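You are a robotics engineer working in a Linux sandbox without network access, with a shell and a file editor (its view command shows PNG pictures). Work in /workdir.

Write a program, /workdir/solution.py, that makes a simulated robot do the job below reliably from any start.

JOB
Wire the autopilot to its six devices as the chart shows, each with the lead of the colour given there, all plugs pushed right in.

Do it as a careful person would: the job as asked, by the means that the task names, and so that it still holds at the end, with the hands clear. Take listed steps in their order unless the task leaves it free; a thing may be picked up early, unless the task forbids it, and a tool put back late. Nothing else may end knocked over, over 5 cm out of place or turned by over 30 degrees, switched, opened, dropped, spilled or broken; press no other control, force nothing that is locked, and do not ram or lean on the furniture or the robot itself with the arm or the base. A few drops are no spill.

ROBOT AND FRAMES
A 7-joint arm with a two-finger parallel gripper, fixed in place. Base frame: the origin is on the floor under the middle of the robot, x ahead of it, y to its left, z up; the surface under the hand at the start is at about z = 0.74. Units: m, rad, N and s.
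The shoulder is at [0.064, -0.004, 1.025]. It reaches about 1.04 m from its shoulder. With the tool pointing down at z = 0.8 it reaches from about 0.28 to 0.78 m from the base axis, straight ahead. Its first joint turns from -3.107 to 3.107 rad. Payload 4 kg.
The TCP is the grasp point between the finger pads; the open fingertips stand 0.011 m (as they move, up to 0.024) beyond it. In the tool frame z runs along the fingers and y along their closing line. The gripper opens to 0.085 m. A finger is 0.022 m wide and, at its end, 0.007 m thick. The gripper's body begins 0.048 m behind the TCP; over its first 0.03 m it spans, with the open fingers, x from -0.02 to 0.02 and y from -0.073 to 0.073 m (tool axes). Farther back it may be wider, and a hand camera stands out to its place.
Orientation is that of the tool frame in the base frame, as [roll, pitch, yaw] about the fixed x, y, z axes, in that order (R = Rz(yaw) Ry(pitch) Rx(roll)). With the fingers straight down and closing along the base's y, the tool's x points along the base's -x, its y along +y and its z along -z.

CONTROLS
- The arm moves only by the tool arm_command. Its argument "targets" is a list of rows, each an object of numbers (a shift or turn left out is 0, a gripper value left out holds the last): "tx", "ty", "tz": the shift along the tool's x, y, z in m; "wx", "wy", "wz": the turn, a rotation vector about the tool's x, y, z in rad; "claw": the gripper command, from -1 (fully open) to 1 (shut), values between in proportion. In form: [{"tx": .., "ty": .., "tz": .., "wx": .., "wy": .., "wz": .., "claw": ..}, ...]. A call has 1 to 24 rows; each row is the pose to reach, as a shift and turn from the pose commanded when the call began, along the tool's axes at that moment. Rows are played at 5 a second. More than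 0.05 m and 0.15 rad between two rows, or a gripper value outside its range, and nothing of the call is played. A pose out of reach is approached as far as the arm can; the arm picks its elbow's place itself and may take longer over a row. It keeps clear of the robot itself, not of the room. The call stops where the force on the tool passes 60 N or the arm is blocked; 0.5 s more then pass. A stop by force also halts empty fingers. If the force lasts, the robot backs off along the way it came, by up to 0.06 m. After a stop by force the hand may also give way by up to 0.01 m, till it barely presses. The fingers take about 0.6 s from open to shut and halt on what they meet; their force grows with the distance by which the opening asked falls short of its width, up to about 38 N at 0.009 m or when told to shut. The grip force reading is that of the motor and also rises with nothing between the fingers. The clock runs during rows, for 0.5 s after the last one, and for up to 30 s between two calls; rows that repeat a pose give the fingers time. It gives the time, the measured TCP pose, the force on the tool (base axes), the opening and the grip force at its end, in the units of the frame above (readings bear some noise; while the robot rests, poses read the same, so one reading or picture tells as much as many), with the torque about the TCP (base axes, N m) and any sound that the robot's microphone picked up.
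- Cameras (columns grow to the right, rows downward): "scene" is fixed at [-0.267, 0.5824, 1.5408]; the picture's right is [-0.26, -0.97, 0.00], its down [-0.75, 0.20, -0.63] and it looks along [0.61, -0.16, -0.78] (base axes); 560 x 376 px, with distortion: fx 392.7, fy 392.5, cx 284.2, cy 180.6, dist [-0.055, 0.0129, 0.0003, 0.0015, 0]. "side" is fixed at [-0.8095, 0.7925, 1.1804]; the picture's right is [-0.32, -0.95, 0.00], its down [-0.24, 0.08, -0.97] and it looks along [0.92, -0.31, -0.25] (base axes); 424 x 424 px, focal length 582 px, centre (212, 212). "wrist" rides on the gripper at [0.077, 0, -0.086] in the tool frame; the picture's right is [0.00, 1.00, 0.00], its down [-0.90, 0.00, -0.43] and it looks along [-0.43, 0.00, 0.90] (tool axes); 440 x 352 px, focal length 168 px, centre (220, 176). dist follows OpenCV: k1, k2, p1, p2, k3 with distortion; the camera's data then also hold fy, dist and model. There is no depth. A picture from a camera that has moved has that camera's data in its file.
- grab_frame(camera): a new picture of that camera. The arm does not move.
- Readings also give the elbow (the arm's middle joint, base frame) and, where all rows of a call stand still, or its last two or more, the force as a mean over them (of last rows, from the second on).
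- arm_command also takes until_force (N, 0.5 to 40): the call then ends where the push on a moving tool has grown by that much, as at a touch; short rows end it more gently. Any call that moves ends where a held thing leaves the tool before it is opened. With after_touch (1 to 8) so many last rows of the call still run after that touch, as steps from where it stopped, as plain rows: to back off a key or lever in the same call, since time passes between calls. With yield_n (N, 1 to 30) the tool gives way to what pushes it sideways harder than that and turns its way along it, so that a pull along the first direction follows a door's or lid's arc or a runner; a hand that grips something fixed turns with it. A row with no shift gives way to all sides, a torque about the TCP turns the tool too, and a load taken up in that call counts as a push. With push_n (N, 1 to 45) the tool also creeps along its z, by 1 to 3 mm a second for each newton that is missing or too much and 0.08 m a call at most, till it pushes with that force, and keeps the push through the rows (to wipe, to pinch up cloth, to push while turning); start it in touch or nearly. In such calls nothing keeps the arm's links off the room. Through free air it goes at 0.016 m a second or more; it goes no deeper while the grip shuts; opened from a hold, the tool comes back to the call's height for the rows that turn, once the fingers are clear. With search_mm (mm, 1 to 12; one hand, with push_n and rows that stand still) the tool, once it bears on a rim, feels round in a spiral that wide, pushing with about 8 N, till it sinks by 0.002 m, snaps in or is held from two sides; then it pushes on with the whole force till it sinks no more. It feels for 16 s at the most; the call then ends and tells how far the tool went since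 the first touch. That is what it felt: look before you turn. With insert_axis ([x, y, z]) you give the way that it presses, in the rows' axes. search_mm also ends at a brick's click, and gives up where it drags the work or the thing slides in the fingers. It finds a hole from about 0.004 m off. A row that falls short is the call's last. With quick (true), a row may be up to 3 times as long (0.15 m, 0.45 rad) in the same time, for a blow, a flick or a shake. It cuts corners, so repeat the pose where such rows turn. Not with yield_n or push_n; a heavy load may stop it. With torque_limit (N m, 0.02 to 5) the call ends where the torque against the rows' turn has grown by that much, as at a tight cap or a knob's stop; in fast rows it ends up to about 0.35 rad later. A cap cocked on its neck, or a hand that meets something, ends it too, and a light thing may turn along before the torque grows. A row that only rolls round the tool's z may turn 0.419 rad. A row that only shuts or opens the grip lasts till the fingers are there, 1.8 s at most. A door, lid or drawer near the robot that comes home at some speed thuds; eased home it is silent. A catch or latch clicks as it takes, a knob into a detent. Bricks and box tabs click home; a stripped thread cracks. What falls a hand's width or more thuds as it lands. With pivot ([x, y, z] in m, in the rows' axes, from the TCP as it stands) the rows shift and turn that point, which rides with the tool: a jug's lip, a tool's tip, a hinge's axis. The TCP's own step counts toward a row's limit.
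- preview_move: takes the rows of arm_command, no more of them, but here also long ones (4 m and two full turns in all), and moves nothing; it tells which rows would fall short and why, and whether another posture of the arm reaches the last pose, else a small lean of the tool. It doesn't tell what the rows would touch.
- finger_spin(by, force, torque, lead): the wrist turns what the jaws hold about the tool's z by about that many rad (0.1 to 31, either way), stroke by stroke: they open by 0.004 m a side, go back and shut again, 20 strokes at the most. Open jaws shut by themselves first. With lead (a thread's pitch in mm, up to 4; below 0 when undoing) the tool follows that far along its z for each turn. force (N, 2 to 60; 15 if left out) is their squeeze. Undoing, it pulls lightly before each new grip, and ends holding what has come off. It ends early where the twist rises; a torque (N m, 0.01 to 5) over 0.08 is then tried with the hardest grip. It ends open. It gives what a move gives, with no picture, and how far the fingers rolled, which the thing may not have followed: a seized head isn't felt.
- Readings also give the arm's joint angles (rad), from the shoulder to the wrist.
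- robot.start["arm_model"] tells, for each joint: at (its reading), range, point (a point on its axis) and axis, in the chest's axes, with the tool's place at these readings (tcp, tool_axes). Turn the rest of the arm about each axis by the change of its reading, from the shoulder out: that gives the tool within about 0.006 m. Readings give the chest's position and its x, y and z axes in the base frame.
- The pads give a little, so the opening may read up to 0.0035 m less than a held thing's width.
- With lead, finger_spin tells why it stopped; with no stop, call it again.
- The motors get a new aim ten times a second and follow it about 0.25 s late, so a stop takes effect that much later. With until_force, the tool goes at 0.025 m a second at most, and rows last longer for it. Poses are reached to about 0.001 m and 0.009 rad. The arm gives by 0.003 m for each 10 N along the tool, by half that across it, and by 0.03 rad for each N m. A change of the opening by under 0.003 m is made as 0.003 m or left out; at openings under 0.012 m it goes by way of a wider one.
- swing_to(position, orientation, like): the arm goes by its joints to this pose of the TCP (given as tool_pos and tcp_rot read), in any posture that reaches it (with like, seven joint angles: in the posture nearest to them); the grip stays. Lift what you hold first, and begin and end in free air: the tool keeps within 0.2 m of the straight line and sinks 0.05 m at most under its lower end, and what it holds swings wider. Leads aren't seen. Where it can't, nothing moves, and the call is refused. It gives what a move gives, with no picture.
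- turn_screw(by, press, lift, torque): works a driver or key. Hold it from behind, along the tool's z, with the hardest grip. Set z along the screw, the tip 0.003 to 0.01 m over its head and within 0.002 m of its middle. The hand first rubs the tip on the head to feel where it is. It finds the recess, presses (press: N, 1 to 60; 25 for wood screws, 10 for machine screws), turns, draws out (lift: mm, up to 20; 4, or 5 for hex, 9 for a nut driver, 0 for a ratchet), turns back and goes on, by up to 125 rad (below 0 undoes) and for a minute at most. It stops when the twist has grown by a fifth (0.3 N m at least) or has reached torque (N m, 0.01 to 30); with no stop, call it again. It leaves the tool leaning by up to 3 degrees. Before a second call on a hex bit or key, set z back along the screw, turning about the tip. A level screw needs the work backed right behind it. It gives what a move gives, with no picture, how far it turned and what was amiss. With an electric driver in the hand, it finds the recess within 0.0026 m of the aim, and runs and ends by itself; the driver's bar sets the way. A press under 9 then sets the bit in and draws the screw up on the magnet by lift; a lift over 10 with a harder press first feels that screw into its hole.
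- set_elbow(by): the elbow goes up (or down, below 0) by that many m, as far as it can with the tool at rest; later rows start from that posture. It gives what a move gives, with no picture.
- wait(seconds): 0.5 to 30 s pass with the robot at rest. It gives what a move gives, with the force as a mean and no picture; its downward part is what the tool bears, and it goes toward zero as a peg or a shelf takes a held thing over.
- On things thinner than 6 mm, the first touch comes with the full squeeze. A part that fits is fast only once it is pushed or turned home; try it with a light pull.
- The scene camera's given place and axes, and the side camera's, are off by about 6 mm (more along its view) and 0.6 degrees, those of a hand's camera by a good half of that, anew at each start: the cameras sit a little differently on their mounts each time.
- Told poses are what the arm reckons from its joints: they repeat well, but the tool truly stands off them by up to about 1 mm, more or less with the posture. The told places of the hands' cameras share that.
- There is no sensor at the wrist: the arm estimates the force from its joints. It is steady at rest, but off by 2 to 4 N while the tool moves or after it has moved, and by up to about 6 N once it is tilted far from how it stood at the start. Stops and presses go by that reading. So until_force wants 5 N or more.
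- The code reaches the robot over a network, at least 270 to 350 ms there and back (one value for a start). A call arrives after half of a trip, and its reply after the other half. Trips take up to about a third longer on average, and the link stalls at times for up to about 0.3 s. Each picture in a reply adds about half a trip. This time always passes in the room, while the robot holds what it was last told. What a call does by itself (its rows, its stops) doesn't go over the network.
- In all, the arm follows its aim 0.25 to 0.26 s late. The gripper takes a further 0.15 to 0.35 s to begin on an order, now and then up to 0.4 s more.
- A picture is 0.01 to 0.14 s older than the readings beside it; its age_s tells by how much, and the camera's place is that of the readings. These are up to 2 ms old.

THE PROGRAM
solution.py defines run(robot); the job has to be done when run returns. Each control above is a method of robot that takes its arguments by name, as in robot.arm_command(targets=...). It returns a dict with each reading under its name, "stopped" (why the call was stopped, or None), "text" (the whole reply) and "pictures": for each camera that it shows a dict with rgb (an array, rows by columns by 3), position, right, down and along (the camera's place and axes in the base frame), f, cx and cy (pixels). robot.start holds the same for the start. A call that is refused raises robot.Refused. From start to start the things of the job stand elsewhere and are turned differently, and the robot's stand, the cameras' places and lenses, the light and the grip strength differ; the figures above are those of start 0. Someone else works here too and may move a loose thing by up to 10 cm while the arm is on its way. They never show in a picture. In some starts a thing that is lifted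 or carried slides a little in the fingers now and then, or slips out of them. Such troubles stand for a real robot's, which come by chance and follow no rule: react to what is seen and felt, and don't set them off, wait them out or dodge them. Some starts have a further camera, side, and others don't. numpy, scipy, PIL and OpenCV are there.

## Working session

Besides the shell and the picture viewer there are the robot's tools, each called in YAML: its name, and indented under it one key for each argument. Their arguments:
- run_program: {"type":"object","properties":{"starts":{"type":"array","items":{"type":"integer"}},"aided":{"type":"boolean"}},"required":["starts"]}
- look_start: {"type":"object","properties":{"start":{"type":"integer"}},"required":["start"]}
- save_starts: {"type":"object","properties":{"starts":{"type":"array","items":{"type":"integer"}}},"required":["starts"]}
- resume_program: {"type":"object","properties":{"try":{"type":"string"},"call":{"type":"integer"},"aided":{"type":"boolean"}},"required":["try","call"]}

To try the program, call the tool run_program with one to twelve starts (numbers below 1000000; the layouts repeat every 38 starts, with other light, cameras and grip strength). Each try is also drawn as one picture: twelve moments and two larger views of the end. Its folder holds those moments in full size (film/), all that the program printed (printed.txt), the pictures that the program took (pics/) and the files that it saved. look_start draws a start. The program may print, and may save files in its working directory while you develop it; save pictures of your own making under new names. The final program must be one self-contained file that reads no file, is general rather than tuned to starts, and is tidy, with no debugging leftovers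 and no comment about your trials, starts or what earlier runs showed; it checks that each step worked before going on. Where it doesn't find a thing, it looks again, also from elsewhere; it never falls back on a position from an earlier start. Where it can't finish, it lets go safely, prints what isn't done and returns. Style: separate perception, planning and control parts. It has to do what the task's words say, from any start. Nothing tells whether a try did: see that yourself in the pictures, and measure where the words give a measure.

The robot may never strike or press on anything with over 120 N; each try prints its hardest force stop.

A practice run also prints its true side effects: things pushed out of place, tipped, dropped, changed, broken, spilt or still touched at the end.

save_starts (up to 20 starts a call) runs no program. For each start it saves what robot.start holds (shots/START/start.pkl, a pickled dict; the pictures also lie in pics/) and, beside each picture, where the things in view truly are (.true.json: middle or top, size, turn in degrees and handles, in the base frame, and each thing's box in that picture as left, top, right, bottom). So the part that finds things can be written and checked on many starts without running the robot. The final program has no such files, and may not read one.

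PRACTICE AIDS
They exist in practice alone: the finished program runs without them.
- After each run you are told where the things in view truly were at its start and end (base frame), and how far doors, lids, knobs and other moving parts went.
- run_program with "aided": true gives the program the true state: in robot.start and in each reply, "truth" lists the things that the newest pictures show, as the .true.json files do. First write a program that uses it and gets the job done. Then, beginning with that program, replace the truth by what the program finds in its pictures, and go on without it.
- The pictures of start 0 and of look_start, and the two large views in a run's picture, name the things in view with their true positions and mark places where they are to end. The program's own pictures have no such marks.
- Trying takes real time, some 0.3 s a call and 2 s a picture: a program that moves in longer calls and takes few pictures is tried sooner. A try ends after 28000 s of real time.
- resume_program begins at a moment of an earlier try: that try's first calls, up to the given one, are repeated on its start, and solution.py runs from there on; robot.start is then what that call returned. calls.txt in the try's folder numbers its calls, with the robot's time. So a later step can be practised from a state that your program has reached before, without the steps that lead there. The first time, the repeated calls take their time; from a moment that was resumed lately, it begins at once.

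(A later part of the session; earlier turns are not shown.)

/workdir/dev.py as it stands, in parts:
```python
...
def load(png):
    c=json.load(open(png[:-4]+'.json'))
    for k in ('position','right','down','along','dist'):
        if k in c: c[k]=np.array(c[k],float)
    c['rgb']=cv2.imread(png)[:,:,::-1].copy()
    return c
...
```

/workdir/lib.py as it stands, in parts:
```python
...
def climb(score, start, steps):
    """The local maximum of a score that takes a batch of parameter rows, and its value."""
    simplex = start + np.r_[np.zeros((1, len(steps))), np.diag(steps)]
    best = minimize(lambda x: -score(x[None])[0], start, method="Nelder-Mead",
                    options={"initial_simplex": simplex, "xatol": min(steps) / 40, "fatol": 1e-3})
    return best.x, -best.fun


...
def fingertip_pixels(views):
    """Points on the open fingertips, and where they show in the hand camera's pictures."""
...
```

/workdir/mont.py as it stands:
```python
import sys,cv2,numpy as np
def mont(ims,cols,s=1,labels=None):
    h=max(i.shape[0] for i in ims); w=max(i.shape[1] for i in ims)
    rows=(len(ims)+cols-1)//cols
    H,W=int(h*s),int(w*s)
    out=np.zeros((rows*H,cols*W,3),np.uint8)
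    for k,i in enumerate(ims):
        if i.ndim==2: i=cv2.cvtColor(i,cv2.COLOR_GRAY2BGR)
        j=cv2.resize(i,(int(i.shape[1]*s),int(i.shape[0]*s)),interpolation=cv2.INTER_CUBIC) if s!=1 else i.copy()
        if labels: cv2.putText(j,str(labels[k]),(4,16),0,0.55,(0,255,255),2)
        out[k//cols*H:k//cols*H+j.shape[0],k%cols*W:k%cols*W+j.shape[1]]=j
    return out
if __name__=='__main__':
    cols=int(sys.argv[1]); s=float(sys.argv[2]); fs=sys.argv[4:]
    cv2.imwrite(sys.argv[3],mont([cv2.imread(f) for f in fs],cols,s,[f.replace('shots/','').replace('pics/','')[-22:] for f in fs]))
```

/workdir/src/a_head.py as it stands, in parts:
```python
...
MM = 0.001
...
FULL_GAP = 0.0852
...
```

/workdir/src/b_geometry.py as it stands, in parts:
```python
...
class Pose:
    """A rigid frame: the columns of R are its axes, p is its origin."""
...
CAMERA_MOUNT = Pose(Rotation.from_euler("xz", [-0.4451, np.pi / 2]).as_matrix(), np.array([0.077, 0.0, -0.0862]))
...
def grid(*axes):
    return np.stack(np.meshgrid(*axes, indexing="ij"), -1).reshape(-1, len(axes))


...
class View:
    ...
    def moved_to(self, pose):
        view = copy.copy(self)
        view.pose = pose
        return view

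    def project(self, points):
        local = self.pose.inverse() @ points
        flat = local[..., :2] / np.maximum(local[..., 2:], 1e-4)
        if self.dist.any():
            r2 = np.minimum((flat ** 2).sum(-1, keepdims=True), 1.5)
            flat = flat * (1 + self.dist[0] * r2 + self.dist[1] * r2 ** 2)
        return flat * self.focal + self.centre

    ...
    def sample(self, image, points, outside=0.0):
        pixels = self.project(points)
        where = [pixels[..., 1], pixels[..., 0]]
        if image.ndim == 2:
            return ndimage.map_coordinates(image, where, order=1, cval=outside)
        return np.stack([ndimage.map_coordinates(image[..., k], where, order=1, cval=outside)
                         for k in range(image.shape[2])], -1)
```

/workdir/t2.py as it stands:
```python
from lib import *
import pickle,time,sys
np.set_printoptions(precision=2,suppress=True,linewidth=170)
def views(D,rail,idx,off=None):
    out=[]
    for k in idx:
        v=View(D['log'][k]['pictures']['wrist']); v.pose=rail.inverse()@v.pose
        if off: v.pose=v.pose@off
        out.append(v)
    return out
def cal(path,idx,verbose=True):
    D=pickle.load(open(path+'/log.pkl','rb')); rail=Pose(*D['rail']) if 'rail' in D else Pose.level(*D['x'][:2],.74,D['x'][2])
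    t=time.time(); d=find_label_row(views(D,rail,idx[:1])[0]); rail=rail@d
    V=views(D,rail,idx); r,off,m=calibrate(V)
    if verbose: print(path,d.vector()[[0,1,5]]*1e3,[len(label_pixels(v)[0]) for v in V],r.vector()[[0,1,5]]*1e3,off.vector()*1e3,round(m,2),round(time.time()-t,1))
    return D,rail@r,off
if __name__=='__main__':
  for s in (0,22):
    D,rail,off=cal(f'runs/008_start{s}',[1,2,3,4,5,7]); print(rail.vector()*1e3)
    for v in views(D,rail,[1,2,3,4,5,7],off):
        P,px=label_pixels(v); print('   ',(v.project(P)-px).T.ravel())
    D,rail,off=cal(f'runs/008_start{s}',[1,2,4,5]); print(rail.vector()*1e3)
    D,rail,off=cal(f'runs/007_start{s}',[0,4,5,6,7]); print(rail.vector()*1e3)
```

run_program:
  starts: [0,1,4,6,7,9,12,17,22,24,31,36]

```text
start 0: the program ran to its end; ended at 59 s after 37 calls; force stops 0; side effects: none; picture: runs/010_start0/film.png
truly, at the start (base frame, m): blue lead middle [0.16, 0.445, 0.744]; blue plug middle [0.201, 0.554, 0.746], turned -9.0 degrees; blue plug middle [0.159, 0.559, 0.746], turned -9.0 degrees; yellow lead middle [0.244, 0.422, 0.743]; yellow plug middle [0.359, 0.419, 0.746], turned -79.0 degrees; yellow plug middle [0.353, 0.46, 0.746], turned -81.0 degrees; white lead middle [-0.003, 0.528, 0.742]; white plug middle [0.103, 0.574, 0.746], turned -56.0 degrees; white plug middle [0.079, 0.609, 0.746], turned -56.0 degrees; green lead middle [0.42, 0.144, 0.744]; green plug middle [0.488, 0.237, 0.746], turned -42.0 degrees; green plug middle [0.497, 0.221, 0.746], turned -40.0 degrees; orange lead middle [0.209, 0.389, 0.744]; orange plug middle [0.233, 0.499, 0.747], turned -26.0 degrees; orange plug middle [0.277, 0.487, 0.747], turned -23.0 degrees; red lead middle [0.387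, 0.193, 0.742]
truly, at the end (base frame, m): blue lead middle [0.16, 0.445, 0.744]; blue plug middle [0.201, 0.554, 0.746], turned -9.0 degrees; blue plug middle [0.159, 0.559, 0.746], turned -9.0 degrees; yellow lead middle [0.244, 0.422, 0.743]; yellow plug middle [0.359, 0.419, 0.746], turned -79.0 degrees; yellow plug middle [0.353, 0.46, 0.746], turned -81.0 degrees; white lead middle [-0.003, 0.528, 0.742]; white plug middle [0.103, 0.574, 0.746], turned -56.0 degrees; white plug middle [0.079, 0.609, 0.746], turned -56.0 degrees; green lead middle [0.42, 0.144, 0.744]; green plug middle [0.488, 0.237, 0.746], turned -42.0 degrees; green plug middle [0.497, 0.221, 0.746], turned -40.0 degrees; orange lead middle [0.209, 0.389, 0.744]; orange plug middle [0.233, 0.499, 0.747], turned -26.0 degrees; orange plug middle [0.277, 0.487, 0.747], turned -23.0 degrees; red lead middle [0.387, 0.193, 0.742]

start 1: the program ran to its end; ended at 56 s after 35 calls; force stops 0; side effects: none; picture: runs/010_start1/film.png
truly, at the start (base frame, m): blue lead middle [0.214, 0.525, 0.743]; blue plug middle [0.325, 0.558, 0.746], turned -62.0 degrees; blue plug middle [0.305, 0.595, 0.746], turned -62.0 degrees; yellow lead middle [0.415, 0.327, 0.742]; yellow plug middle [0.518, 0.378, 0.746], turned -53.0 degrees; yellow plug middle [0.493, 0.411, 0.746], turned -53.0 degrees; white lead middle [0.129, 0.521, 0.742]; white plug middle [0.244, 0.529, 0.746], turned -75.0 degrees; white plug middle [0.234, 0.57, 0.746], turned -75.0 degrees; green lead middle [0.534, 0.091, 0.742]; green plug middle [0.596, 0.187, 0.746], turned -43.0 degrees; green plug middle [0.627, 0.159, 0.746], turned -43.0 degrees; orange lead middle [0.313, 0.342, 0.742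]; orange plug middle [0.355, 0.45, 0.746], turned -32.0 degrees; orange plug middle [0.391, 0.427, 0.746], turned -32.0 degrees; red lead middle [0.474, 0.179, 0.742]
truly, at the end (base frame, m): blue lead middle [0.214, 0.525, 0.743]; blue plug middle [0.325, 0.558, 0.746], turned -62.0 degrees; blue plug middle [0.305, 0.595, 0.746], turned -62.0 degrees; yellow lead middle [0.415, 0.327, 0.742]; yellow plug middle [0.518, 0.378, 0.746], turned -53.0 degrees; yellow plug middle [0.493, 0.411, 0.746], turned -53.0 degrees; white lead middle [0.129, 0.521, 0.742]; white plug middle [0.244, 0.529, 0.746], turned -75.0 degrees; white plug middle [0.234, 0.57, 0.746], turned -75.0 degrees; green lead middle [0.534, 0.091, 0.742]; green plug middle [0.596, 0.187, 0.746], turned -43.0 degrees; green plug middle [0.627, 0.159, 0.746], turned -43.0 degrees; orange lead middle [0.313, 0.342, 0.742]; orange plug middle [0.355, 0.45, 0.746], turned -32.0 degrees; orange plug middle [0.391, 0.427, 0.746], turned -32.0 degrees; red lead middle [0.474, 0.179, 0.742]

start 4: the program ran to its end; ended at 59 s after 35 calls; force stops 0; side effects: none; picture: runs/010_start4/film.png
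truly, at the start (base frame, m): blue lead middle [0.216, 0.497, 0.743]; blue plug middle [0.288, 0.587, 0.746], turned -31.0 degrees; blue plug middle [0.251, 0.607, 0.746], turned -28.0 degrees; yellow lead middle [0.347, 0.409, 0.743]; yellow plug middle [0.43, 0.454, 0.746], turned -83.0 degrees; yellow plug middle [0.425, 0.496, 0.746], turned -83.0 degrees; white lead middle [0.114, 0.557, 0.742]; white plug middle [0.207, 0.625, 0.746], turned -43.0 degrees; white plug middle [0.177, 0.654, 0.746], turned -43.0 degrees; green lead middle [0.549, 0.181, 0.742]; green plug middle [0.558, 0.295, 0.746], turned -15.0 degrees; green plug middle [0.599, 0.284, 0.746], turned -16.0 degrees; orange lead middle [0.228, 0.427, 0.743]; orange plug middle [0.328, 0.486, 0.746], turned -67.0 degrees; orange plug middle [0.341, 0.446, 0.746], turned -71.0 degrees; red lead middle [0.298, 0.331, 0.743]
truly, at the end (base frame, m): blue lead middle [0.216, 0.497, 0.743]; blue plug middle [0.288, 0.587, 0.746], turned -31.0 degrees; blue plug middle [0.251, 0.607, 0.746], turned -28.0 degrees; yellow lead middle [0.347, 0.409, 0.743]; yellow plug middle [0.43, 0.454, 0.746], turned -83.0 degrees; yellow plug middle [0.425, 0.496, 0.746], turned -83.0 degrees; white lead middle [0.114, 0.557, 0.742]; white plug middle [0.207, 0.625, 0.746], turned -43.0 degrees; white plug middle [0.177, 0.654, 0.746], turned -43.0 degrees; green lead middle [0.549, 0.181, 0.742]; green plug middle [0.558, 0.295, 0.746], turned -15.0 degrees; green plug middle [0.599, 0.284, 0.746], turned -16.0 degrees; orange lead middle [0.228, 0.427, 0.743]; orange plug middle [0.328, 0.486, 0.746], turned -67.0 degrees; orange plug middle [0.341, 0.446, 0.746], turned -71.0 degrees; red lead middle [0.298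, 0.331, 0.743]

start 6: the program ran to its end; ended at 56 s after 35 calls; force stops 0; side effects: none; picture: runs/010_start6/film.png
truly, at the start (base frame, m): blue lead middle [0.18, 0.471, 0.744]; blue plug middle [0.281, 0.527, 0.746], turned -51.0 degrees; blue plug middle [0.254, 0.559, 0.747], turned -51.0 degrees; yellow lead middle [0.342, 0.326, 0.742]; yellow plug middle [0.419, 0.412, 0.746], turned -31.0 degrees; yellow plug middle [0.383, 0.434, 0.746], turned -32.0 degrees; white lead middle [0.171, 0.513, 0.742]; white plug middle [0.245, 0.609, 0.746], turned -27.0 degrees; white plug middle [0.201, 0.617, 0.746], turned -34.0 degrees; green lead middle [0.513, 0.2, 0.742]; green plug middle [0.604, 0.269, 0.746], turned -64.0 degrees; green plug middle [0.623, 0.231, 0.746], turned -64.0 degrees; orange lead middle [0.327, 0.43, 0.742]; orange plug middle [0.399, 0.51, 0.746], turned -38.0 degrees; orange plug middle [0.432, 0.484, 0.746], turned -38.0 degrees; red lead middle [0.45, 0.279, 0.742]
truly, at the end (base frame, m): blue lead middle [0.18, 0.471, 0.744]; blue plug middle [0.281, 0.527, 0.746], turned -51.0 degrees; blue plug middle [0.254, 0.559, 0.747], turned -51.0 degrees; yellow lead middle [0.342, 0.326, 0.742]; yellow plug middle [0.419, 0.412, 0.746], turned -31.0 degrees; yellow plug middle [0.383, 0.434, 0.746], turned -32.0 degrees; white lead middle [0.171, 0.513, 0.742]; white plug middle [0.245, 0.609, 0.746], turned -27.0 degrees; white plug middle [0.201, 0.617, 0.746], turned -34.0 degrees; green lead middle [0.513, 0.2, 0.742]; green plug middle [0.604, 0.269, 0.746], turned -64.0 degrees; green plug middle [0.623, 0.231, 0.746], turned -64.0 degrees; orange lead middle [0.327, 0.43, 0.742];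 orange plug middle [0.399, 0.51, 0.746], turned -38.0 degrees; orange plug middle [0.432, 0.484, 0.746], turned -38.0 degrees; red lead middle [0.45, 0.279, 0.742]

start 7: the program ran to its end; ended at 63 s after 35 calls; force stops 0; side effects: none; picture: runs/010_start7/film.png
truly, at the start (base frame, m): blue lead middle [0.364, 0.289, 0.742]; blue plug middle [0.478, 0.303, 0.746], turned -73.0 degrees; blue plug middle [0.465, 0.343, 0.746], turned -73.0 degrees; yellow lead middle [0.402, 0.157, 0.742]; yellow plug middle [0.5, 0.097, 0.746], turned -112.0 degrees; yellow plug middle [0.515, 0.136, 0.746], turned -108.0 degrees; white lead middle [0.35, 0.427, 0.742]; white plug middle [0.462, 0.396, 0.746], turned -95.0 degrees; white plug middle [0.465, 0.438, 0.746], turned -95.0 degrees; green lead middle [0.328, -0.066, 0.742]; green plug middle [0.439, -0.093, 0.746], turned -114.0 degrees; green plug middle [0.422, -0.132, 0.746], turned -114.0 degrees; orange lead middle [0.38, 0.226, 0.744]; orange plug middle [0.495, 0.245, 0.746], turned -85.0 degrees; orange plug middle [0.491, 0.205, 0.746], turned -90.0 degrees; red lead middle [0.374, 0.031, 0.742]
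truly, at the end (base frame, m): blue lead middle [0.364, 0.289, 0.742]; blue plug middle [0.478, 0.303, 0.746], turned -73.0 degrees; blue plug middle [0.465, 0.343, 0.746], turned -73.0 degrees; yellow lead middle [0.402, 0.157, 0.742]; yellow plug middle [0.5, 0.097, 0.746], turned -112.0 degrees; yellow plug middle [0.515, 0.136, 0.746], turned -108.0 degrees; white lead middle [0.35, 0.427, 0.742]; white plug middle [0.462, 0.396, 0.746], turned -95.0 degrees; white plug middle [0.465, 0.438, 0.746], turned -95.0 degrees; green lead middle [0.328, -0.066, 0.742]; green plug middle [0.439, -0.093, 0.746], turned -114.0 degrees; green plug middle [0.422, -0.132, 0.746], turned -114.0 degrees; orange lead middle [0.38, 0.226, 0.744]; orange plug middle [0.495, 0.245, 0.746], turned -85.0 degrees; orange plug middle [0.491, 0.205, 0.746], turned -90.0 degrees; red lead middle [0.374, 0.031, 0.742]

start 9: the program crashed; ended at 12 s after 9 calls; force stops 0; side effects: none; picture: runs/010_start9/film.png
truly, at the start (base frame, m): blue lead middle [0.152, 0.52, 0.743]; blue plug middle [0.233, 0.606, 0.746], turned -38.0 degrees; blue plug middle [0.194, 0.624, 0.746], turned -32.0 degrees; yellow lead middle [0.303, 0.327, 0.742]; yellow plug middle [0.382, 0.411, 0.746], turned -33.0 degrees; yellow plug middle [0.346, 0.433, 0.746], turned -33.0 degrees; white lead middle [0.012, 0.658, 0.741]; white plug middle [0.128, 0.659, 0.746], turned -79.0 degrees; white plug middle [0.12, 0.7, 0.746], turned -79.0 degrees; green lead middle [0.475, 0.171, 0.742]; green plug middle [0.538, 0.268, 0.746], turned -44.0 degrees; green plug middle [0.568, 0.239, 0.746], turned -44.0 degrees; orange lead middle [0.182, 0.493, 0.743]; orange plug middle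 [0.277, 0.557, 0.746], turned -64.0 degrees; orange plug middle [0.295, 0.521, 0.746], turned -68.0 degrees; red lead middle [0.32, 0.216, 0.742]
truly, at the end (base frame, m): blue lead middle [0.152, 0.52, 0.743]; blue plug middle [0.233, 0.606, 0.746], turned -38.0 degrees; blue plug middle [0.194, 0.624, 0.746], turned -32.0 degrees; yellow lead middle [0.303, 0.327, 0.742]; yellow plug middle [0.382, 0.411, 0.746], turned -33.0 degrees; yellow plug middle [0.346, 0.433, 0.746], turned -33.0 degrees; white lead middle [0.012, 0.658, 0.741]; white plug middle [0.128, 0.659, 0.746], turned -79.0 degrees; white plug middle [0.12, 0.7, 0.746], turned -79.0 degrees; green lead middle [0.475, 0.171, 0.742]; green plug middle [0.538, 0.268, 0.746], turned -44.0 degrees; green plug middle [0.568, 0.239, 0.746], turned -44.0 degrees; orange lead middle [0.182, 0.493, 0.743]; orange plug middle [0.277, 0.557, 0.746], turned -64.0 degrees; orange plug middle [0.295, 0.521, 0.746], turned -68.0 degrees; red lead middle [0.32, 0.216, 0.742]
andling of the above exception, another exception occurred:

Traceback (most recent call last):
  File "solution.py", line 340, in swing
    self._take(self.robot.swing_to(position=tool.p.tolist(), like=joints.tolist(),
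               ~~~~~~~~~~~~~~~~~~~^^^^^^^^^^^^^^^^^^^^^^^^^^^^^^^^^^^^^^^^^^^^^^^^
Refused: it found no way there; nothing moved

During handling of the above exception, another exception occurred:

Traceback (most recent call last):
  File "solution.py", line 384, in run
    a.take_work_posture(az)
    ~~~~~~~~~~~~~~~~~~~^^^^
  File "solution.py", line 350, in take_work_posture
    self.swing(self.WORK_POSTURE + np.eye(7)[0] * azimuth)
    ~~~~~~~~~~^^^^^^^^^^^^^^^^^^^^^^^^^^^^^^^^^^^^^^^^^^^^
  File "solution.py", line 347, in swing
    self.swing(joints, splits - 1)
    ~~~~~~~~~~^^^^^^^^^^^^^^^^^^^^
  File "solution.py", line 346, in swing
    self.swing((joints + self.reply["joint angles"]) / 2, splits - 1)
    ~~~~~~~~~~^^^^^^^^^^^^^^^^^^^^^^^^^^^^^^^^^^^^^^^^^^^^^^^^^^^^^^^
  File "solution.py", line 347, in swing
    self.swing(joints, splits - 1)
    ~~~~~~~~~~^^^^^^^^^^^^^^^^^^^^
  File "solution.py", line 347, in swing
    self.swing(joints, splits - 1)
    ~~~~~~~~~~^^^^^^^^^^^^^^^^^^^^
  File "solution.py", line 340, in swing
    self._take(self.robot.swing_to(position=tool.p.tolist(), like=joints.tolist(),
               ~~~~~~~~~~~~~~~~~~~^^^^^^^^^^^^^^^^^^^^^^^^^^^^^^^^^^^^^^^^^^^^^^^^
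Refused: it found no way there; nothing moved

start 12: the program ran to its end; ended at 58 s after 35 calls; force stops 0; side effects: none; picture: runs/010_start12/film.png
truly, at the start (base frame, m): blue lead middle [0.429, 0.382, 0.743]; blue plug middle [0.517, 0.31, 0.746], turned -116.0 degrees; blue plug middle [0.539, 0.346, 0.746], turned -119.0 degrees; yellow lead middle [0.423, 0.123, 0.743]; yellow plug middle [0.498, 0.038, 0.746], turned -125.0 degrees; yellow plug middle [0.526, 0.07, 0.746], turned -125.0 degrees; white lead middle [0.354, 0.404, 0.743]; white plug middle [0.477, 0.424, 0.747], turned -64.0 degrees; white plug middle [0.43, 0.489, 0.746], turned -61.0 degrees; green lead middle [0.412, -0.136, 0.742]; green plug middle [0.521, -0.102, 0.746], turned -83.0 degrees; green plug middle [0.526, -0.144, 0.746], turned -84.0 degrees; orange lead middle [0.405, 0.178, 0.743]; orange plug middle [0.517, 0.199, 0.746], turned -87.0 degrees; orange plug middle [0.518, 0.157, 0.746], turned -93.0 degrees; red lead middle [0.434, -0.01, 0.742]
truly, at the end (base frame, m): blue lead middle [0.429, 0.382, 0.743]; blue plug middle [0.517, 0.31, 0.746], turned -116.0 degrees; blue plug middle [0.539, 0.346, 0.746], turned -119.0 degrees; yellow lead middle [0.423, 0.123, 0.743]; yellow plug middle [0.498, 0.038, 0.746], turned -125.0 degrees; yellow plug middle [0.526, 0.07, 0.746], turned -125.0 degrees; white lead middle [0.354, 0.404, 0.743]; white plug middle [0.477, 0.424, 0.747], turned -64.0 degrees; white plug middle [0.43, 0.489, 0.746], turned -61.0 degrees; green lead middle [0.412, -0.136, 0.742]; green plug middle [0.521, -0.102, 0.746], turned -83.0 degrees; green plug middle [0.526, -0.144, 0.746], turned -84.0 degrees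; orange lead middle [0.405, 0.178, 0.743]; orange plug middle [0.517, 0.199, 0.746], turned -87.0 degrees; orange plug middle [0.518, 0.157, 0.746], turned -93.0 degrees; red lead middle [0.434, -0.01, 0.742]

start 17: the program ran to its end; ended at 59 s after 35 calls; force stops 0; side effects: none; picture: runs/010_start17/film.png
truly, at the start (base frame, m): blue lead middle [0.395, -0.315, 0.742]; blue plug middle [0.488, -0.382, 0.746], turned -117.0 degrees; blue plug middle [0.505, -0.344, 0.746], turned -121.0 degrees; yellow lead middle [0.322, -0.496, 0.742]; yellow plug middle [0.412, -0.567, 0.746], turned -118.0 degrees; yellow plug middle [0.432, -0.53, 0.746], turned -118.0 degrees; white lead middle [0.521, -0.264, 0.742]; white plug middle [0.615, -0.333, 0.746], turned -116.0 degrees; white plug middle [0.633, -0.295, 0.746], turned -116.0 degrees; green lead middle [0.072, -0.575, 0.743]; green plug middle [0.189, -0.58, 0.746], turned -102.0 degrees; green plug middle [0.175, -0.62, 0.747], turned -103.0 degrees; orange lead middle [0.45, -0.365, 0.743]; orange plug middle [0.554, -0.425, 0.746], turned -131.0 degrees; orange plug middle [0.517, -0.451, 0.746], turned -123.0 degrees; red lead middle [0.187, -0.626, 0.742]
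truly, at the end (base frame, m): blue lead middle [0.395, -0.315, 0.742]; blue plug middle [0.488, -0.382, 0.746], turned -117.0 degrees; blue plug middle [0.505, -0.344, 0.746], turned -121.0 degrees; yellow lead middle [0.322, -0.496, 0.742]; yellow plug middle [0.412, -0.567, 0.746], turned -118.0 degrees; yellow plug middle [0.432, -0.53, 0.746], turned -118.0 degrees; white lead middle [0.521, -0.264, 0.742]; white plug middle [0.615, -0.333, 0.746], turned -116.0 degrees; white plug middle [0.633, -0.295, 0.746], turned -116.0 degrees; green lead middle [0.072, -0.575, 0.743]; green plug middle [0.189, -0.58, 0.746], turned -102.0 degrees; green plug middle [0.175, -0.62, 0.747], turned -103.0 degrees; orange lead middle [0.45, -0.365, 0.743]; orange plug middle [0.554, -0.425, 0.746], turned -131.0 degrees; orange plug middle [0.517, -0.451, 0.746], turned -123.0 degrees; red lead middle [0.187, -0.626, 0.742]

start 22: the program ran to its end; ended at 59 s after 35 calls; force stops 0; side effects: none; picture: runs/010_start22/film.png
truly, at the start (base frame, m): blue lead middle [0.213, 0.505, 0.742]; blue plug middle [0.309, 0.568, 0.746], turned -46.0 degrees; blue plug middle [0.279, 0.599, 0.746], turned -46.0 degrees; yellow lead middle [0.367, 0.379, 0.742]; yellow plug middle [0.457, 0.452, 0.746], turned -38.0 degrees; yellow plug middle [0.424, 0.478, 0.746], turned -37.0 degrees; white lead middle [0.264, 0.624, 0.742]; white plug middle [0.363, 0.62, 0.746], turned -23.0 degrees; white plug middle [0.324, 0.636, 0.746], turned -23.0 degrees; green lead middle [0.589, 0.148, 0.742]; green plug middle [0.59, 0.263, 0.746], turned -11.0 degrees; green plug middle [0.631, 0.255, 0.746], turned -11.0 degrees; orange lead middle [0.394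, 0.425, 0.743]; orange plug middle [0.45, 0.526, 0.746], turned -40.0 degrees; orange plug middle [0.483, 0.499, 0.746], turned -40.0 degrees; red lead middle [0.457, 0.353, 0.742]
truly, at the end (base frame, m): blue lead middle [0.213, 0.505, 0.742]; blue plug middle [0.309, 0.568, 0.746], turned -46.0 degrees; blue plug middle [0.279, 0.599, 0.746], turned -46.0 degrees; yellow lead middle [0.367, 0.379, 0.742]; yellow plug middle [0.457, 0.452, 0.746], turned -38.0 degrees; yellow plug middle [0.424, 0.478, 0.746], turned -37.0 degrees; white lead middle [0.264, 0.624, 0.742]; white plug middle [0.363, 0.62, 0.746], turned -23.0 degrees; white plug middle [0.324, 0.636, 0.746], turned -23.0 degrees; green lead middle [0.589, 0.148, 0.742]; green plug middle [0.59, 0.263, 0.746], turned -11.0 degrees; green plug middle [0.631, 0.255, 0.746], turned -11.0 degrees; orange lead middle [0.394, 0.425, 0.743]; orange plug middle [0.45, 0.526, 0.746], turned -40.0 degrees; orange plug middle [0.483, 0.499, 0.746], turned -40.0 degrees; red lead middle [0.457, 0.353, 0.742]

start 24: the program ran to its end; ended at 57 s after 37 calls; force stops 0; side effects: none; picture: runs/010_start24/film.png
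truly, at the start (base frame, m): blue lead middle [0.447, 0.395, 0.742]; blue plug middle [0.552, 0.364, 0.746], turned -88.0 degrees; blue plug middle [0.566, 0.405, 0.746], turned -97.0 degrees; yellow lead middle [0.433, 0.116, 0.744]; yellow plug middle [0.548, 0.087, 0.746], turned -96.0 degrees; yellow plug middle [0.543, 0.127, 0.746], turned -92.0 degrees; white lead middle [0.397, 0.407, 0.744]; white plug middle [0.51, 0.432, 0.747], turned -70.0 degrees; white plug middle [0.493, 0.471, 0.746], turned -69.0 degrees; green lead middle [0.439, -0.142, 0.742]; green plug middle [0.519, -0.06, 0.746], turned -55.0 degrees; green plug middle [0.543, -0.094, 0.746], turned -55.0 degrees; orange lead middle [0.458, 0.188, 0.744]; orange plug middle [0.543, 0.268, 0.746], turned -56.0 degrees; orange plug middle [0.563, 0.232, 0.746], turned -57.0 degrees; red lead middle [0.49, 0.027, 0.742]
truly, at the end (base frame, m): blue lead middle [0.447, 0.395, 0.742]; blue plug middle [0.552, 0.364, 0.746], turned -88.0 degrees; blue plug middle [0.566, 0.405, 0.746], turned -97.0 degrees; yellow lead middle [0.433, 0.116, 0.744]; yellow plug middle [0.548, 0.087, 0.746], turned -96.0 degrees; yellow plug middle [0.543, 0.127, 0.746], turned -92.0 degrees; white lead middle [0.397, 0.407, 0.744]; white plug middle [0.51, 0.432, 0.747], turned -70.0 degrees; white plug middle [0.493, 0.471, 0.746], turned -69.0 degrees; green lead middle [0.439, -0.142, 0.742]; green plug middle [0.519, -0.06, 0.746], turned -55.0 degrees; green plug middle [0.543, -0.094, 0.746], turned -55.0 degrees; orange lead middle [0.458, 0.188, 0.744]; orange plug middle [0.543, 0.268, 0.746], turned -56.0 degrees; orange plug middle [0.563, 0.232, 0.746], turned -57.0 degrees; red lead middle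 [0.49, 0.027, 0.742]

start 31: the program ran to its end; ended at 57 s after 35 calls; force stops 0; side effects: none; picture: runs/010_start31/film.png
truly, at the start (base frame, m): blue lead middle [0.421, 0.3, 0.742]; blue plug middle [0.526, 0.252, 0.746], turned -103.0 degrees; blue plug middle [0.535, 0.293, 0.746], turned -103.0 degrees; yellow lead middle [0.437, 0.0, 0.743]; yellow plug middle [0.539, 0.054, 0.746], turned -52.0 degrees; yellow plug middle [0.513, 0.087, 0.746], turned -52.0 degrees; white lead middle [0.434, 0.393, 0.742]; white plug middle [0.549, 0.394, 0.746], turned -79.0 degrees; white plug middle [0.542, 0.435, 0.746], turned -79.0 degrees; green lead middle [0.373, -0.115, 0.742]; green plug middle [0.483, -0.08, 0.746], turned -83.0 degrees; green plug middle [0.488, -0.121, 0.746], turned -83.0 degrees; orange lead middle [0.396, 0.231, 0.742]; orange plug middle [0.503, 0.187, 0.746], turned -124.0 degrees; orange plug middle [0.48, 0.152, 0.746], turned -124.0 degrees; red lead middle [0.424, -0.013, 0.744]
truly, at the end (base frame, m): blue lead middle [0.421, 0.3, 0.742]; blue plug middle [0.526, 0.252, 0.746], turned -103.0 degrees; blue plug middle [0.535, 0.293, 0.746], turned -103.0 degrees; yellow lead middle [0.437, 0.0, 0.743]; yellow plug middle [0.539, 0.054, 0.746], turned -52.0 degrees; yellow plug middle [0.513, 0.087, 0.746], turned -52.0 degrees; white lead middle [0.434, 0.393, 0.742]; white plug middle [0.549, 0.394, 0.746], turned -79.0 degrees; white plug middle [0.542, 0.435, 0.746], turned -79.0 degrees; green lead middle [0.373, -0.115, 0.742]; green plug middle [0.483, -0.08, 0.746], turned -83.0 degrees; green plug middle [0.488, -0.121, 0.746], turned -83.0 degrees; orange lead middle [0.396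, 0.231, 0.742]; orange plug middle [0.503, 0.187, 0.746], turned -124.0 degrees; orange plug middle [0.48, 0.152, 0.746], turned -124.0 degrees; red lead middle [0.424, -0.013, 0.744]

start 36: the program ran to its end; ended at 58 s after 35 calls; force stops 0; side effects: none; picture: runs/010_start36/film.png
truly, at the start (base frame, m): blue lead middle [0.361, -0.182, 0.742]; blue plug middle [0.403, -0.288, 0.746], turned -146.0 degrees; blue plug middle [0.439, -0.267, 0.746], turned -147.0 degrees; yellow lead middle [0.191, -0.415, 0.742]; yellow plug middle [0.269, -0.5, 0.746], turned -127.0 degrees; yellow plug middle [0.294, -0.467, 0.746], turned -127.0 degrees; white lead middle [0.33, -0.122, 0.744]; white plug middle [0.432, -0.179, 0.747], turned -112.0 degrees; white plug middle [0.444, -0.14, 0.746], turned -108.0 degrees; green lead middle [-0.01, -0.559, 0.742]; green plug middle [0.103, -0.579, 0.746], turned -111.0 degrees; green plug middle [0.088, -0.618, 0.746], turned -111.0 degrees; orange lead middle [0.246, -0.312, 0.742]; orange plug middle [0.351, -0.359, 0.746], turned -124.0 degrees; orange plug middle [0.327, -0.394, 0.746], turned -124.0 degrees; red lead middle [0.091, -0.498, 0.742]
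truly, at the end (base frame, m): blue lead middle [0.361, -0.182, 0.742]; blue plug middle [0.403, -0.288, 0.746], turned -146.0 degrees; blue plug middle [0.439, -0.267, 0.746], turned -147.0 degrees; yellow lead middle [0.191, -0.415, 0.742]; yellow plug middle [0.269, -0.5, 0.746], turned -127.0 degrees; yellow plug middle [0.294, -0.467, 0.746], turned -127.0 degrees; white lead middle [0.33, -0.122, 0.744]; white plug middle [0.432, -0.179, 0.747], turned -112.0 degrees; white plug middle [0.444, -0.14, 0.746], turned -108.0 degrees; green lead middle [-0.01, -0.559, 0.742]; green plug middle [0.103, -0.579, 0.746], turned -111.0 degrees; green plug middle [0.088, -0.618, 0.746], turned -111.0 degrees; orange lead middle [0.246, -0.312, 0.742]; orange plug middle [0.351, -0.359, 0.746], turned -124.0 degrees; orange plug middle [0.327, -0.394, 0.746], turned -124.0 degrees; red lead middle [0.091, -0.498, 0.742]
```

```bash
cd /workdir; cut -c1-330 runs/010_start9/calls.txt | head -12; for s in 0 7 24; do echo $s; cat runs/010_start$s/out.txt | sed -n '1p;2p;3p;4p;6p;7p;9p;10p;16p'; echo; done; grep -c False runs/010*/out.txt | tr '\n' ' '
cat > t2b.py <<'E'
from t2 import *
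import glob
for p in sorted(glob.glob('runs/010_start*/log.pkl')):
    D,rail,off=cal(p[:-8],[1,2,3,4,5,7]); print('     z',(rail.p[2]-.74)*1e3)
E
python3 t2b.py | paste - -
```

```text
1 1.4 s arm_command
2 7.1 s swing_to
3 9.9 s swing_to
4 11.8 s swing_to
0
True [ 1.88  1.07  2.19  1.58  1.64 -1.54  0.69]
True [ 1.7   0.42  0.82  1.88  2.73 -0.6   0.1 ]
True [ 1.17  0.56  0.37  1.74  2.54 -0.64  0.89]
True [ 1.8   0.81  1.02  1.59  2.57 -0.84 -0.48]
True [ 1.45  0.78  0.63  1.68  2.52 -0.68  0.23]
True [ 1.77  0.89  0.73  1.07  2.61 -1.31 -0.36]
True [ 1.02  0.61  0.73  1.61  2.66 -1.04  0.61]
True [ 0.83  0.78  0.64  1.61  2.56 -0.9   0.79]
True [ 1.77  1.09  0.7   0.92  2.54 -1.27 -0.44]
7
True [ 1.69  0.46  1.81  1.76  2.52 -0.77  0.26]
True [ 1.47  0.53  1.46  2.08  2.35 -0.71  0.41]
True [ 0.81  0.56  0.92  1.97  2.14 -0.74  1.27]
True [ 1.29  0.93  1.4   1.82  2.24 -0.94 -0.18]
True [ 0.99  0.83  1.03  1.92  2.1  -0.78  0.6 ]
True [ 1.3   0.91  1.15  1.33  2.33 -1.35 -0.17]
True [ 0.5   0.63  1.14  1.83  2.45 -1.08  0.92]
True [ 0.25  0.8   0.98  1.83  2.28 -0.95  1.14]
True [ 1.26  1.08  1.03  1.2   2.26 -1.26 -0.28]
24
True [ 1.44  0.56  1.59  1.58  2.42 -0.84  0.24]
True [ 1.34  0.67  1.36  1.88  2.29 -0.83  0.38]
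True [ 0.83  0.68  0.93  1.77  2.14 -0.83  1.12]
True [ 1.21  1.03  1.38  1.57  2.24 -1.07 -0.33]
True [ 0.98  0.94  1.06  1.68  2.13 -0.91  0.42]
True [ 1.15  1.03  1.1   0.99  2.29 -1.48 -0.29]
True [ 0.56  0.73  1.15  1.68  2.4  -1.17  0.79]
True [ 0.35  0.88  1.02  1.7   2.25 -1.04  0.98]
True [ 1.11  1.21  1.02  0.81  2.24 -1.42 -0.43]
runs/010_start0/out.txt:0 runs/010_start1/out.txt:0 runs/010_start12/out.txt:0 runs/010_start17/out.txt:0 runs/010_start22/out.txt:0 runs/010_start24/out.txt:0 runs/010_start31/out.txt:0 runs/010_start36/out.txt:0 runs/010_start4/out.txt:0 runs/010_start6/out.txt:0 runs/010_start7/out.txt:0 runs/010_start0 [-0.01  0.02  0.23] [6, 5, 5, 6, 4, 4] [1.55 1.3  5.63] [-1.24  0.67  0.23  3.2  -0.    0.18] 0.18 0.9	     z -1.3555327202232625
runs/010_start1 [0.02 0.03 0.22] [6, 4, 4, 6, 3, 5] [-6.35  3.29  9.09] [ 3.88  0.23 10.85  3.07  8.82 -1.72] 0.19 1.0	     z -1.3244177943565472
runs/010_start12 [-0.02 -0.02 -0.06] [6, 6, 5, 6, 4, 4] [ 3.76  1.81 -2.86] [-2.15  0.27 -3.42 -2.25 -4.74  0.52] 0.13 0.9	     z -1.3571878646995161
runs/010_start17 [0.07 0.03 0.01] [6, 4, 4, 6, 3, 5] [3.19 6.36 2.68] [-2.62 -0.23 11.96 22.13 -1.34  0.23] 0.63 1.0	     z -13.48343968346044
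runs/010_start22 [-0.01 -0.01 -0.38] [6, 4, 4, 6, 3, 5] [ 4.87  0.02 -2.09] [-3.41 -1.02  1.76  2.8  -3.96  0.34] 0.14 1.0	     z -1.2763046468372563
runs/010_start24 [0.   0.05 0.02] [6, 5, 5, 6, 4, 4] [-2.75 -1.14  1.09] [ 1.83 -0.77  0.36  3.89  3.44  0.13] 0.18 1.0	     z -1.249170093150731
runs/010_start31 [-0.   -0.01  0.23] [6, 5, 4, 6, 4, 4] [ 0.11  9.64 -1.49] [-0.38  4.31 12.24 -0.39  0.29  0.34] 0.12 1.0	     z -1.1497503345692106
runs/010_start36 [ 0.02 -0.06  0.89] [6, 6, 5, 6, 4, 4] [-3.24  6.62  1.98] [ 1.42  1.64 13.08 20.51  6.63 -0.8 ] 0.48 1.0	     z -10.734188790356924
runs/010_start4 [ 0.01  0.   -0.  ] [6, 4, 4, 6, 4, 4] [-3.   10.25  8.87] [ 3.17  2.03 11.65 19.99  1.26 -0.28] 0.45 0.9	     z -14.616671865241848
runs/010_start6 [ 0.01  0.14 -0.85] [6, 4, 4, 6, 5, 5] [-3.7  -2.39 -5.31] [ 4.21 -4.45  3.71 -0.57 -0.8  -0.17] 0.16 1.0	     z -2.596871098369591
runs/010_start7 [ 0.01 -0.02  0.16] [6, 6, 6, 6, 4, 4] [ 2.65  5.52 -7.01] [-2.82  2.1   5.95 18.55  0.11  0.05] 0.41 0.9	     z -10.337086679249929
```

```bash
cd /workdir; cat > t6.py <<'E'
from t2 import *
import glob
from mont import mont
ims=[]
for p in sorted(glob.glob('runs/010_start*/log.pkl')):
    D=pickle.load(open(p,'rb')); V=views(D,Pose(*D['rail']),[1,2,3,4,5,7])
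    grey=np.percentile([v.rgb.mean(2) for v in V],75,axis=0)
    P,px=fingertip_pixels(V)
    im=cv2.cvtColor(cv2.resize((grey[185:270,115:325]**.6*255).astype(np.uint8),None,fx=2.5,fy=2.5,interpolation=cv2.INTER_CUBIC),8)
    for q in px:
        x,y=(q-[115,185]+.5)*2.5; cv2.circle(im,(int(x),int(y)),2,(0,0,255),-1)
    ims.append(im)
cv2.imwrite('v/a.png',mont(ims,3,1))
E
python3 t6.py
```

```text
(no output)
```

View /workdir/v/a.png

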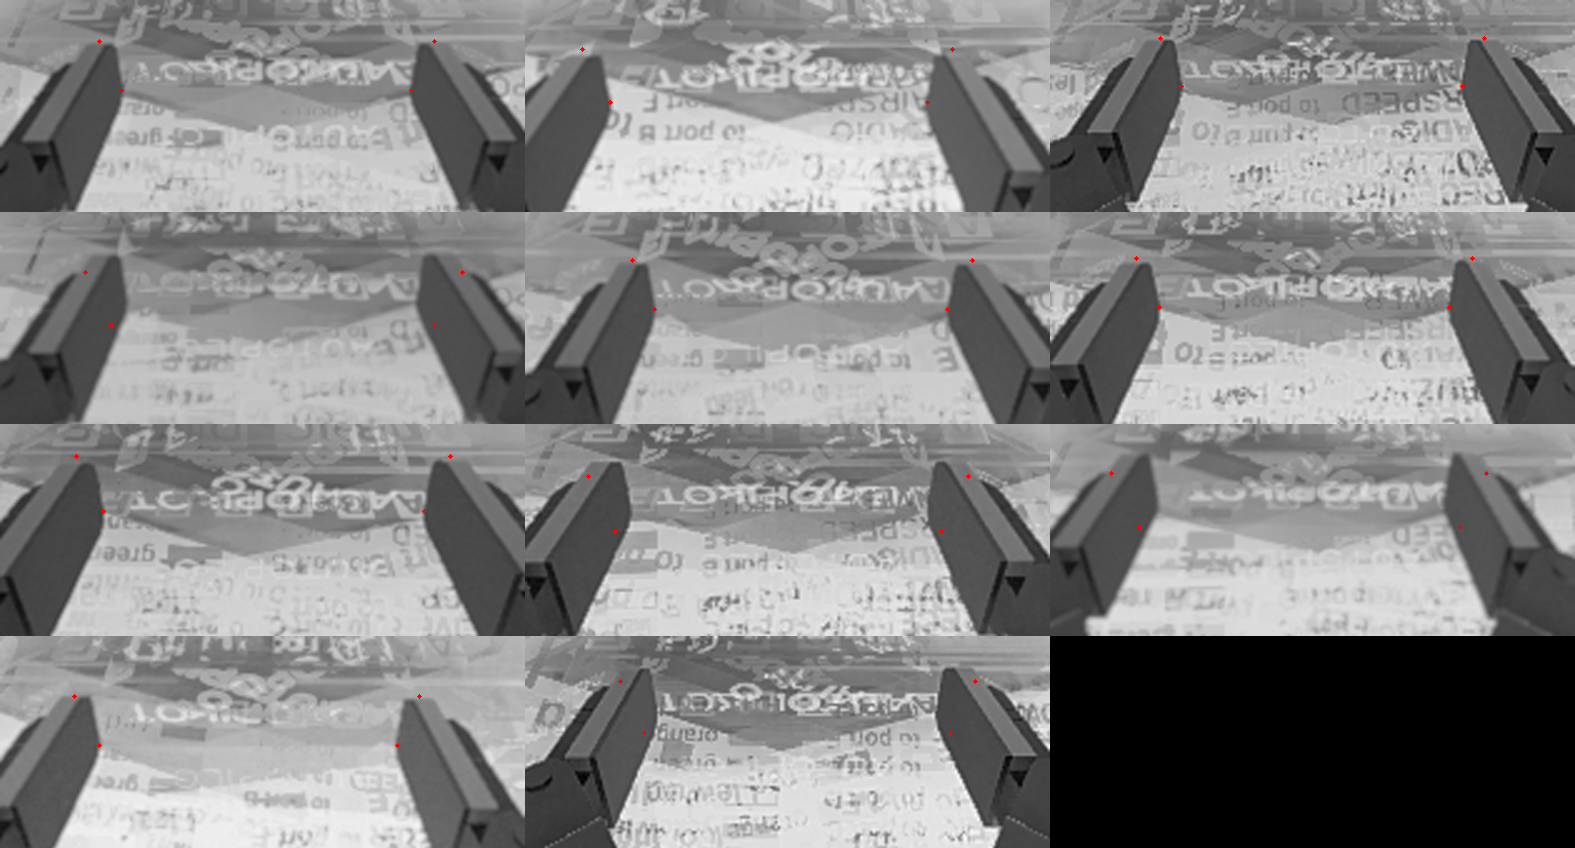

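```bash
cd /workdir; cat > t7.py <<'E'
from t2 import *
import glob,lib
G=[]
for p in sorted(glob.glob('runs/010_start*/log.pkl')):
    D=pickle.load(open(p,'rb')); V=views(D,Pose(*D['rail']),range(16))
    G.append(np.percentile([v.rgb.mean(2) for v in V],93,axis=0))
lens=V[0].moved_to(CAMERA_MOUNT)
def outl(g,m):
    x,x2,z,th=g[0]+m,.011+m,.011+m,g[1]
    inner, outer = FULL_GAP / 2 - m, FULL_GAP / 2 + th + m
    c=np.array([[x, outer, z - 0.006], [x, outer, z], [x, inner, z], [-x2, inner, z], [-x2, inner, z - 0.02]])
    p=np.concatenate([a + np.linspace(0.2, 0.8, 5)[:, None] * (b - a) for a, b in zip(c, c[1:])]); return np.r_[p,p*[1,-1,1]]
S=[None]*len(G)
def tot(g):
    t=0
    for i,grey in enumerate(G):
        def score(sh):
            a,b=(lens.sample(grey,outl(g,m)+sh[:,None]) for m in (-.0006,.0006)); return ((b-a)/(a+b+.05)).mean(-1)*10
        if S[i] is None:
            sh=grid(*[np.arange(-16,16.1)*MM]*3); S[i]=sh[score(sh).argmax()]
        S[i],b=climb(score,S[i],[.0005]*3); t+=b
    return t/len(G)
for x in (.009,.0095,.01,.0105,.011):
    print(x,[round(tot([x,th]),3) for th in (.006,.0065,.007,.0075,.008,.0085)])
print(np.array(S)*1e3)
E
python3 t7.py
```

```text
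0.009 [np.float64(3.824), np.float64(3.955), np.float64(4.073), np.float64(4.106), np.float64(4.051), np.float64(3.917)]
0.0095 [np.float64(3.772), np.float64(3.902), np.float64(3.983), np.float64(3.976), np.float64(3.881), np.float64(3.694)]
0.01 [np.float64(3.67), np.float64(3.784), np.float64(3.831), np.float64(3.785), np.float64(3.653), np.float64(3.441)]
0.0105 [np.float64(3.527), np.float64(3.615), np.float64(3.625), np.float64(3.556), np.float64(3.404), np.float64(3.175)]
0.011 [np.float64(3.323), np.float64(3.371), np.float64(3.368), np.float64(3.294), np.float64(3.137), np.float64(2.917)]
[[ -1.33   1.1    0.59]
 [  3.31  -5.3  -10.08]
 [ -1.34   2.75   3.56]
 [ -0.76   2.64   0.27]
 [ -2.01   4.02  -2.07]
 [ -2.51  -2.72  -0.77]
 [  7.3    0.26  -9.18]
 [  3.43  -2.18  -2.36]
 [  1.54  -3.28   2.55]
 [ -3.36  -3.88  -4.78]
 [  0.31   2.74   4.91]]
```

```bash
cd /workdir; cat >> t7.py <<'E'
E
sed -i '/^for x in/,$d' t7.py; cat >> t7.py <<'E'
for x in (.007,.0075,.008,.0085,.009):
    print(x,np.array([tot([x,th]) for th in (.007,.0075,.008,.0085)]))
from mont import mont
tot([.0085,.0075]); ims=[]
for i in (0,2,10):
    im=cv2.cvtColor(cv2.resize((G[i][190:250,130:190]**.6*255).astype(np.uint8),None,fx=9,fy=9,interpolation=cv2.INTER_CUBIC),8)
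    for q in lens.project(outl([.0085,.0075],0)+S[i]):
        x,y=(q-[130,190]+.5)*9; cv2.circle(im,(int(x),int(y)),2,(0,0,255),-1)
    ims.append(im)
cv2.imwrite('v/a.png',mont(ims,3,1))
E
python3 t7.py
```

```text
0.007 [3.91 4.07 4.17 4.17]
0.0075 [4.02 4.16 4.23 4.19]
0.008 [4.09 4.21 4.24 4.17]
0.0085 [4.11 4.18 4.18 4.08]
0.009 [4.07 4.11 4.05 3.92]
```

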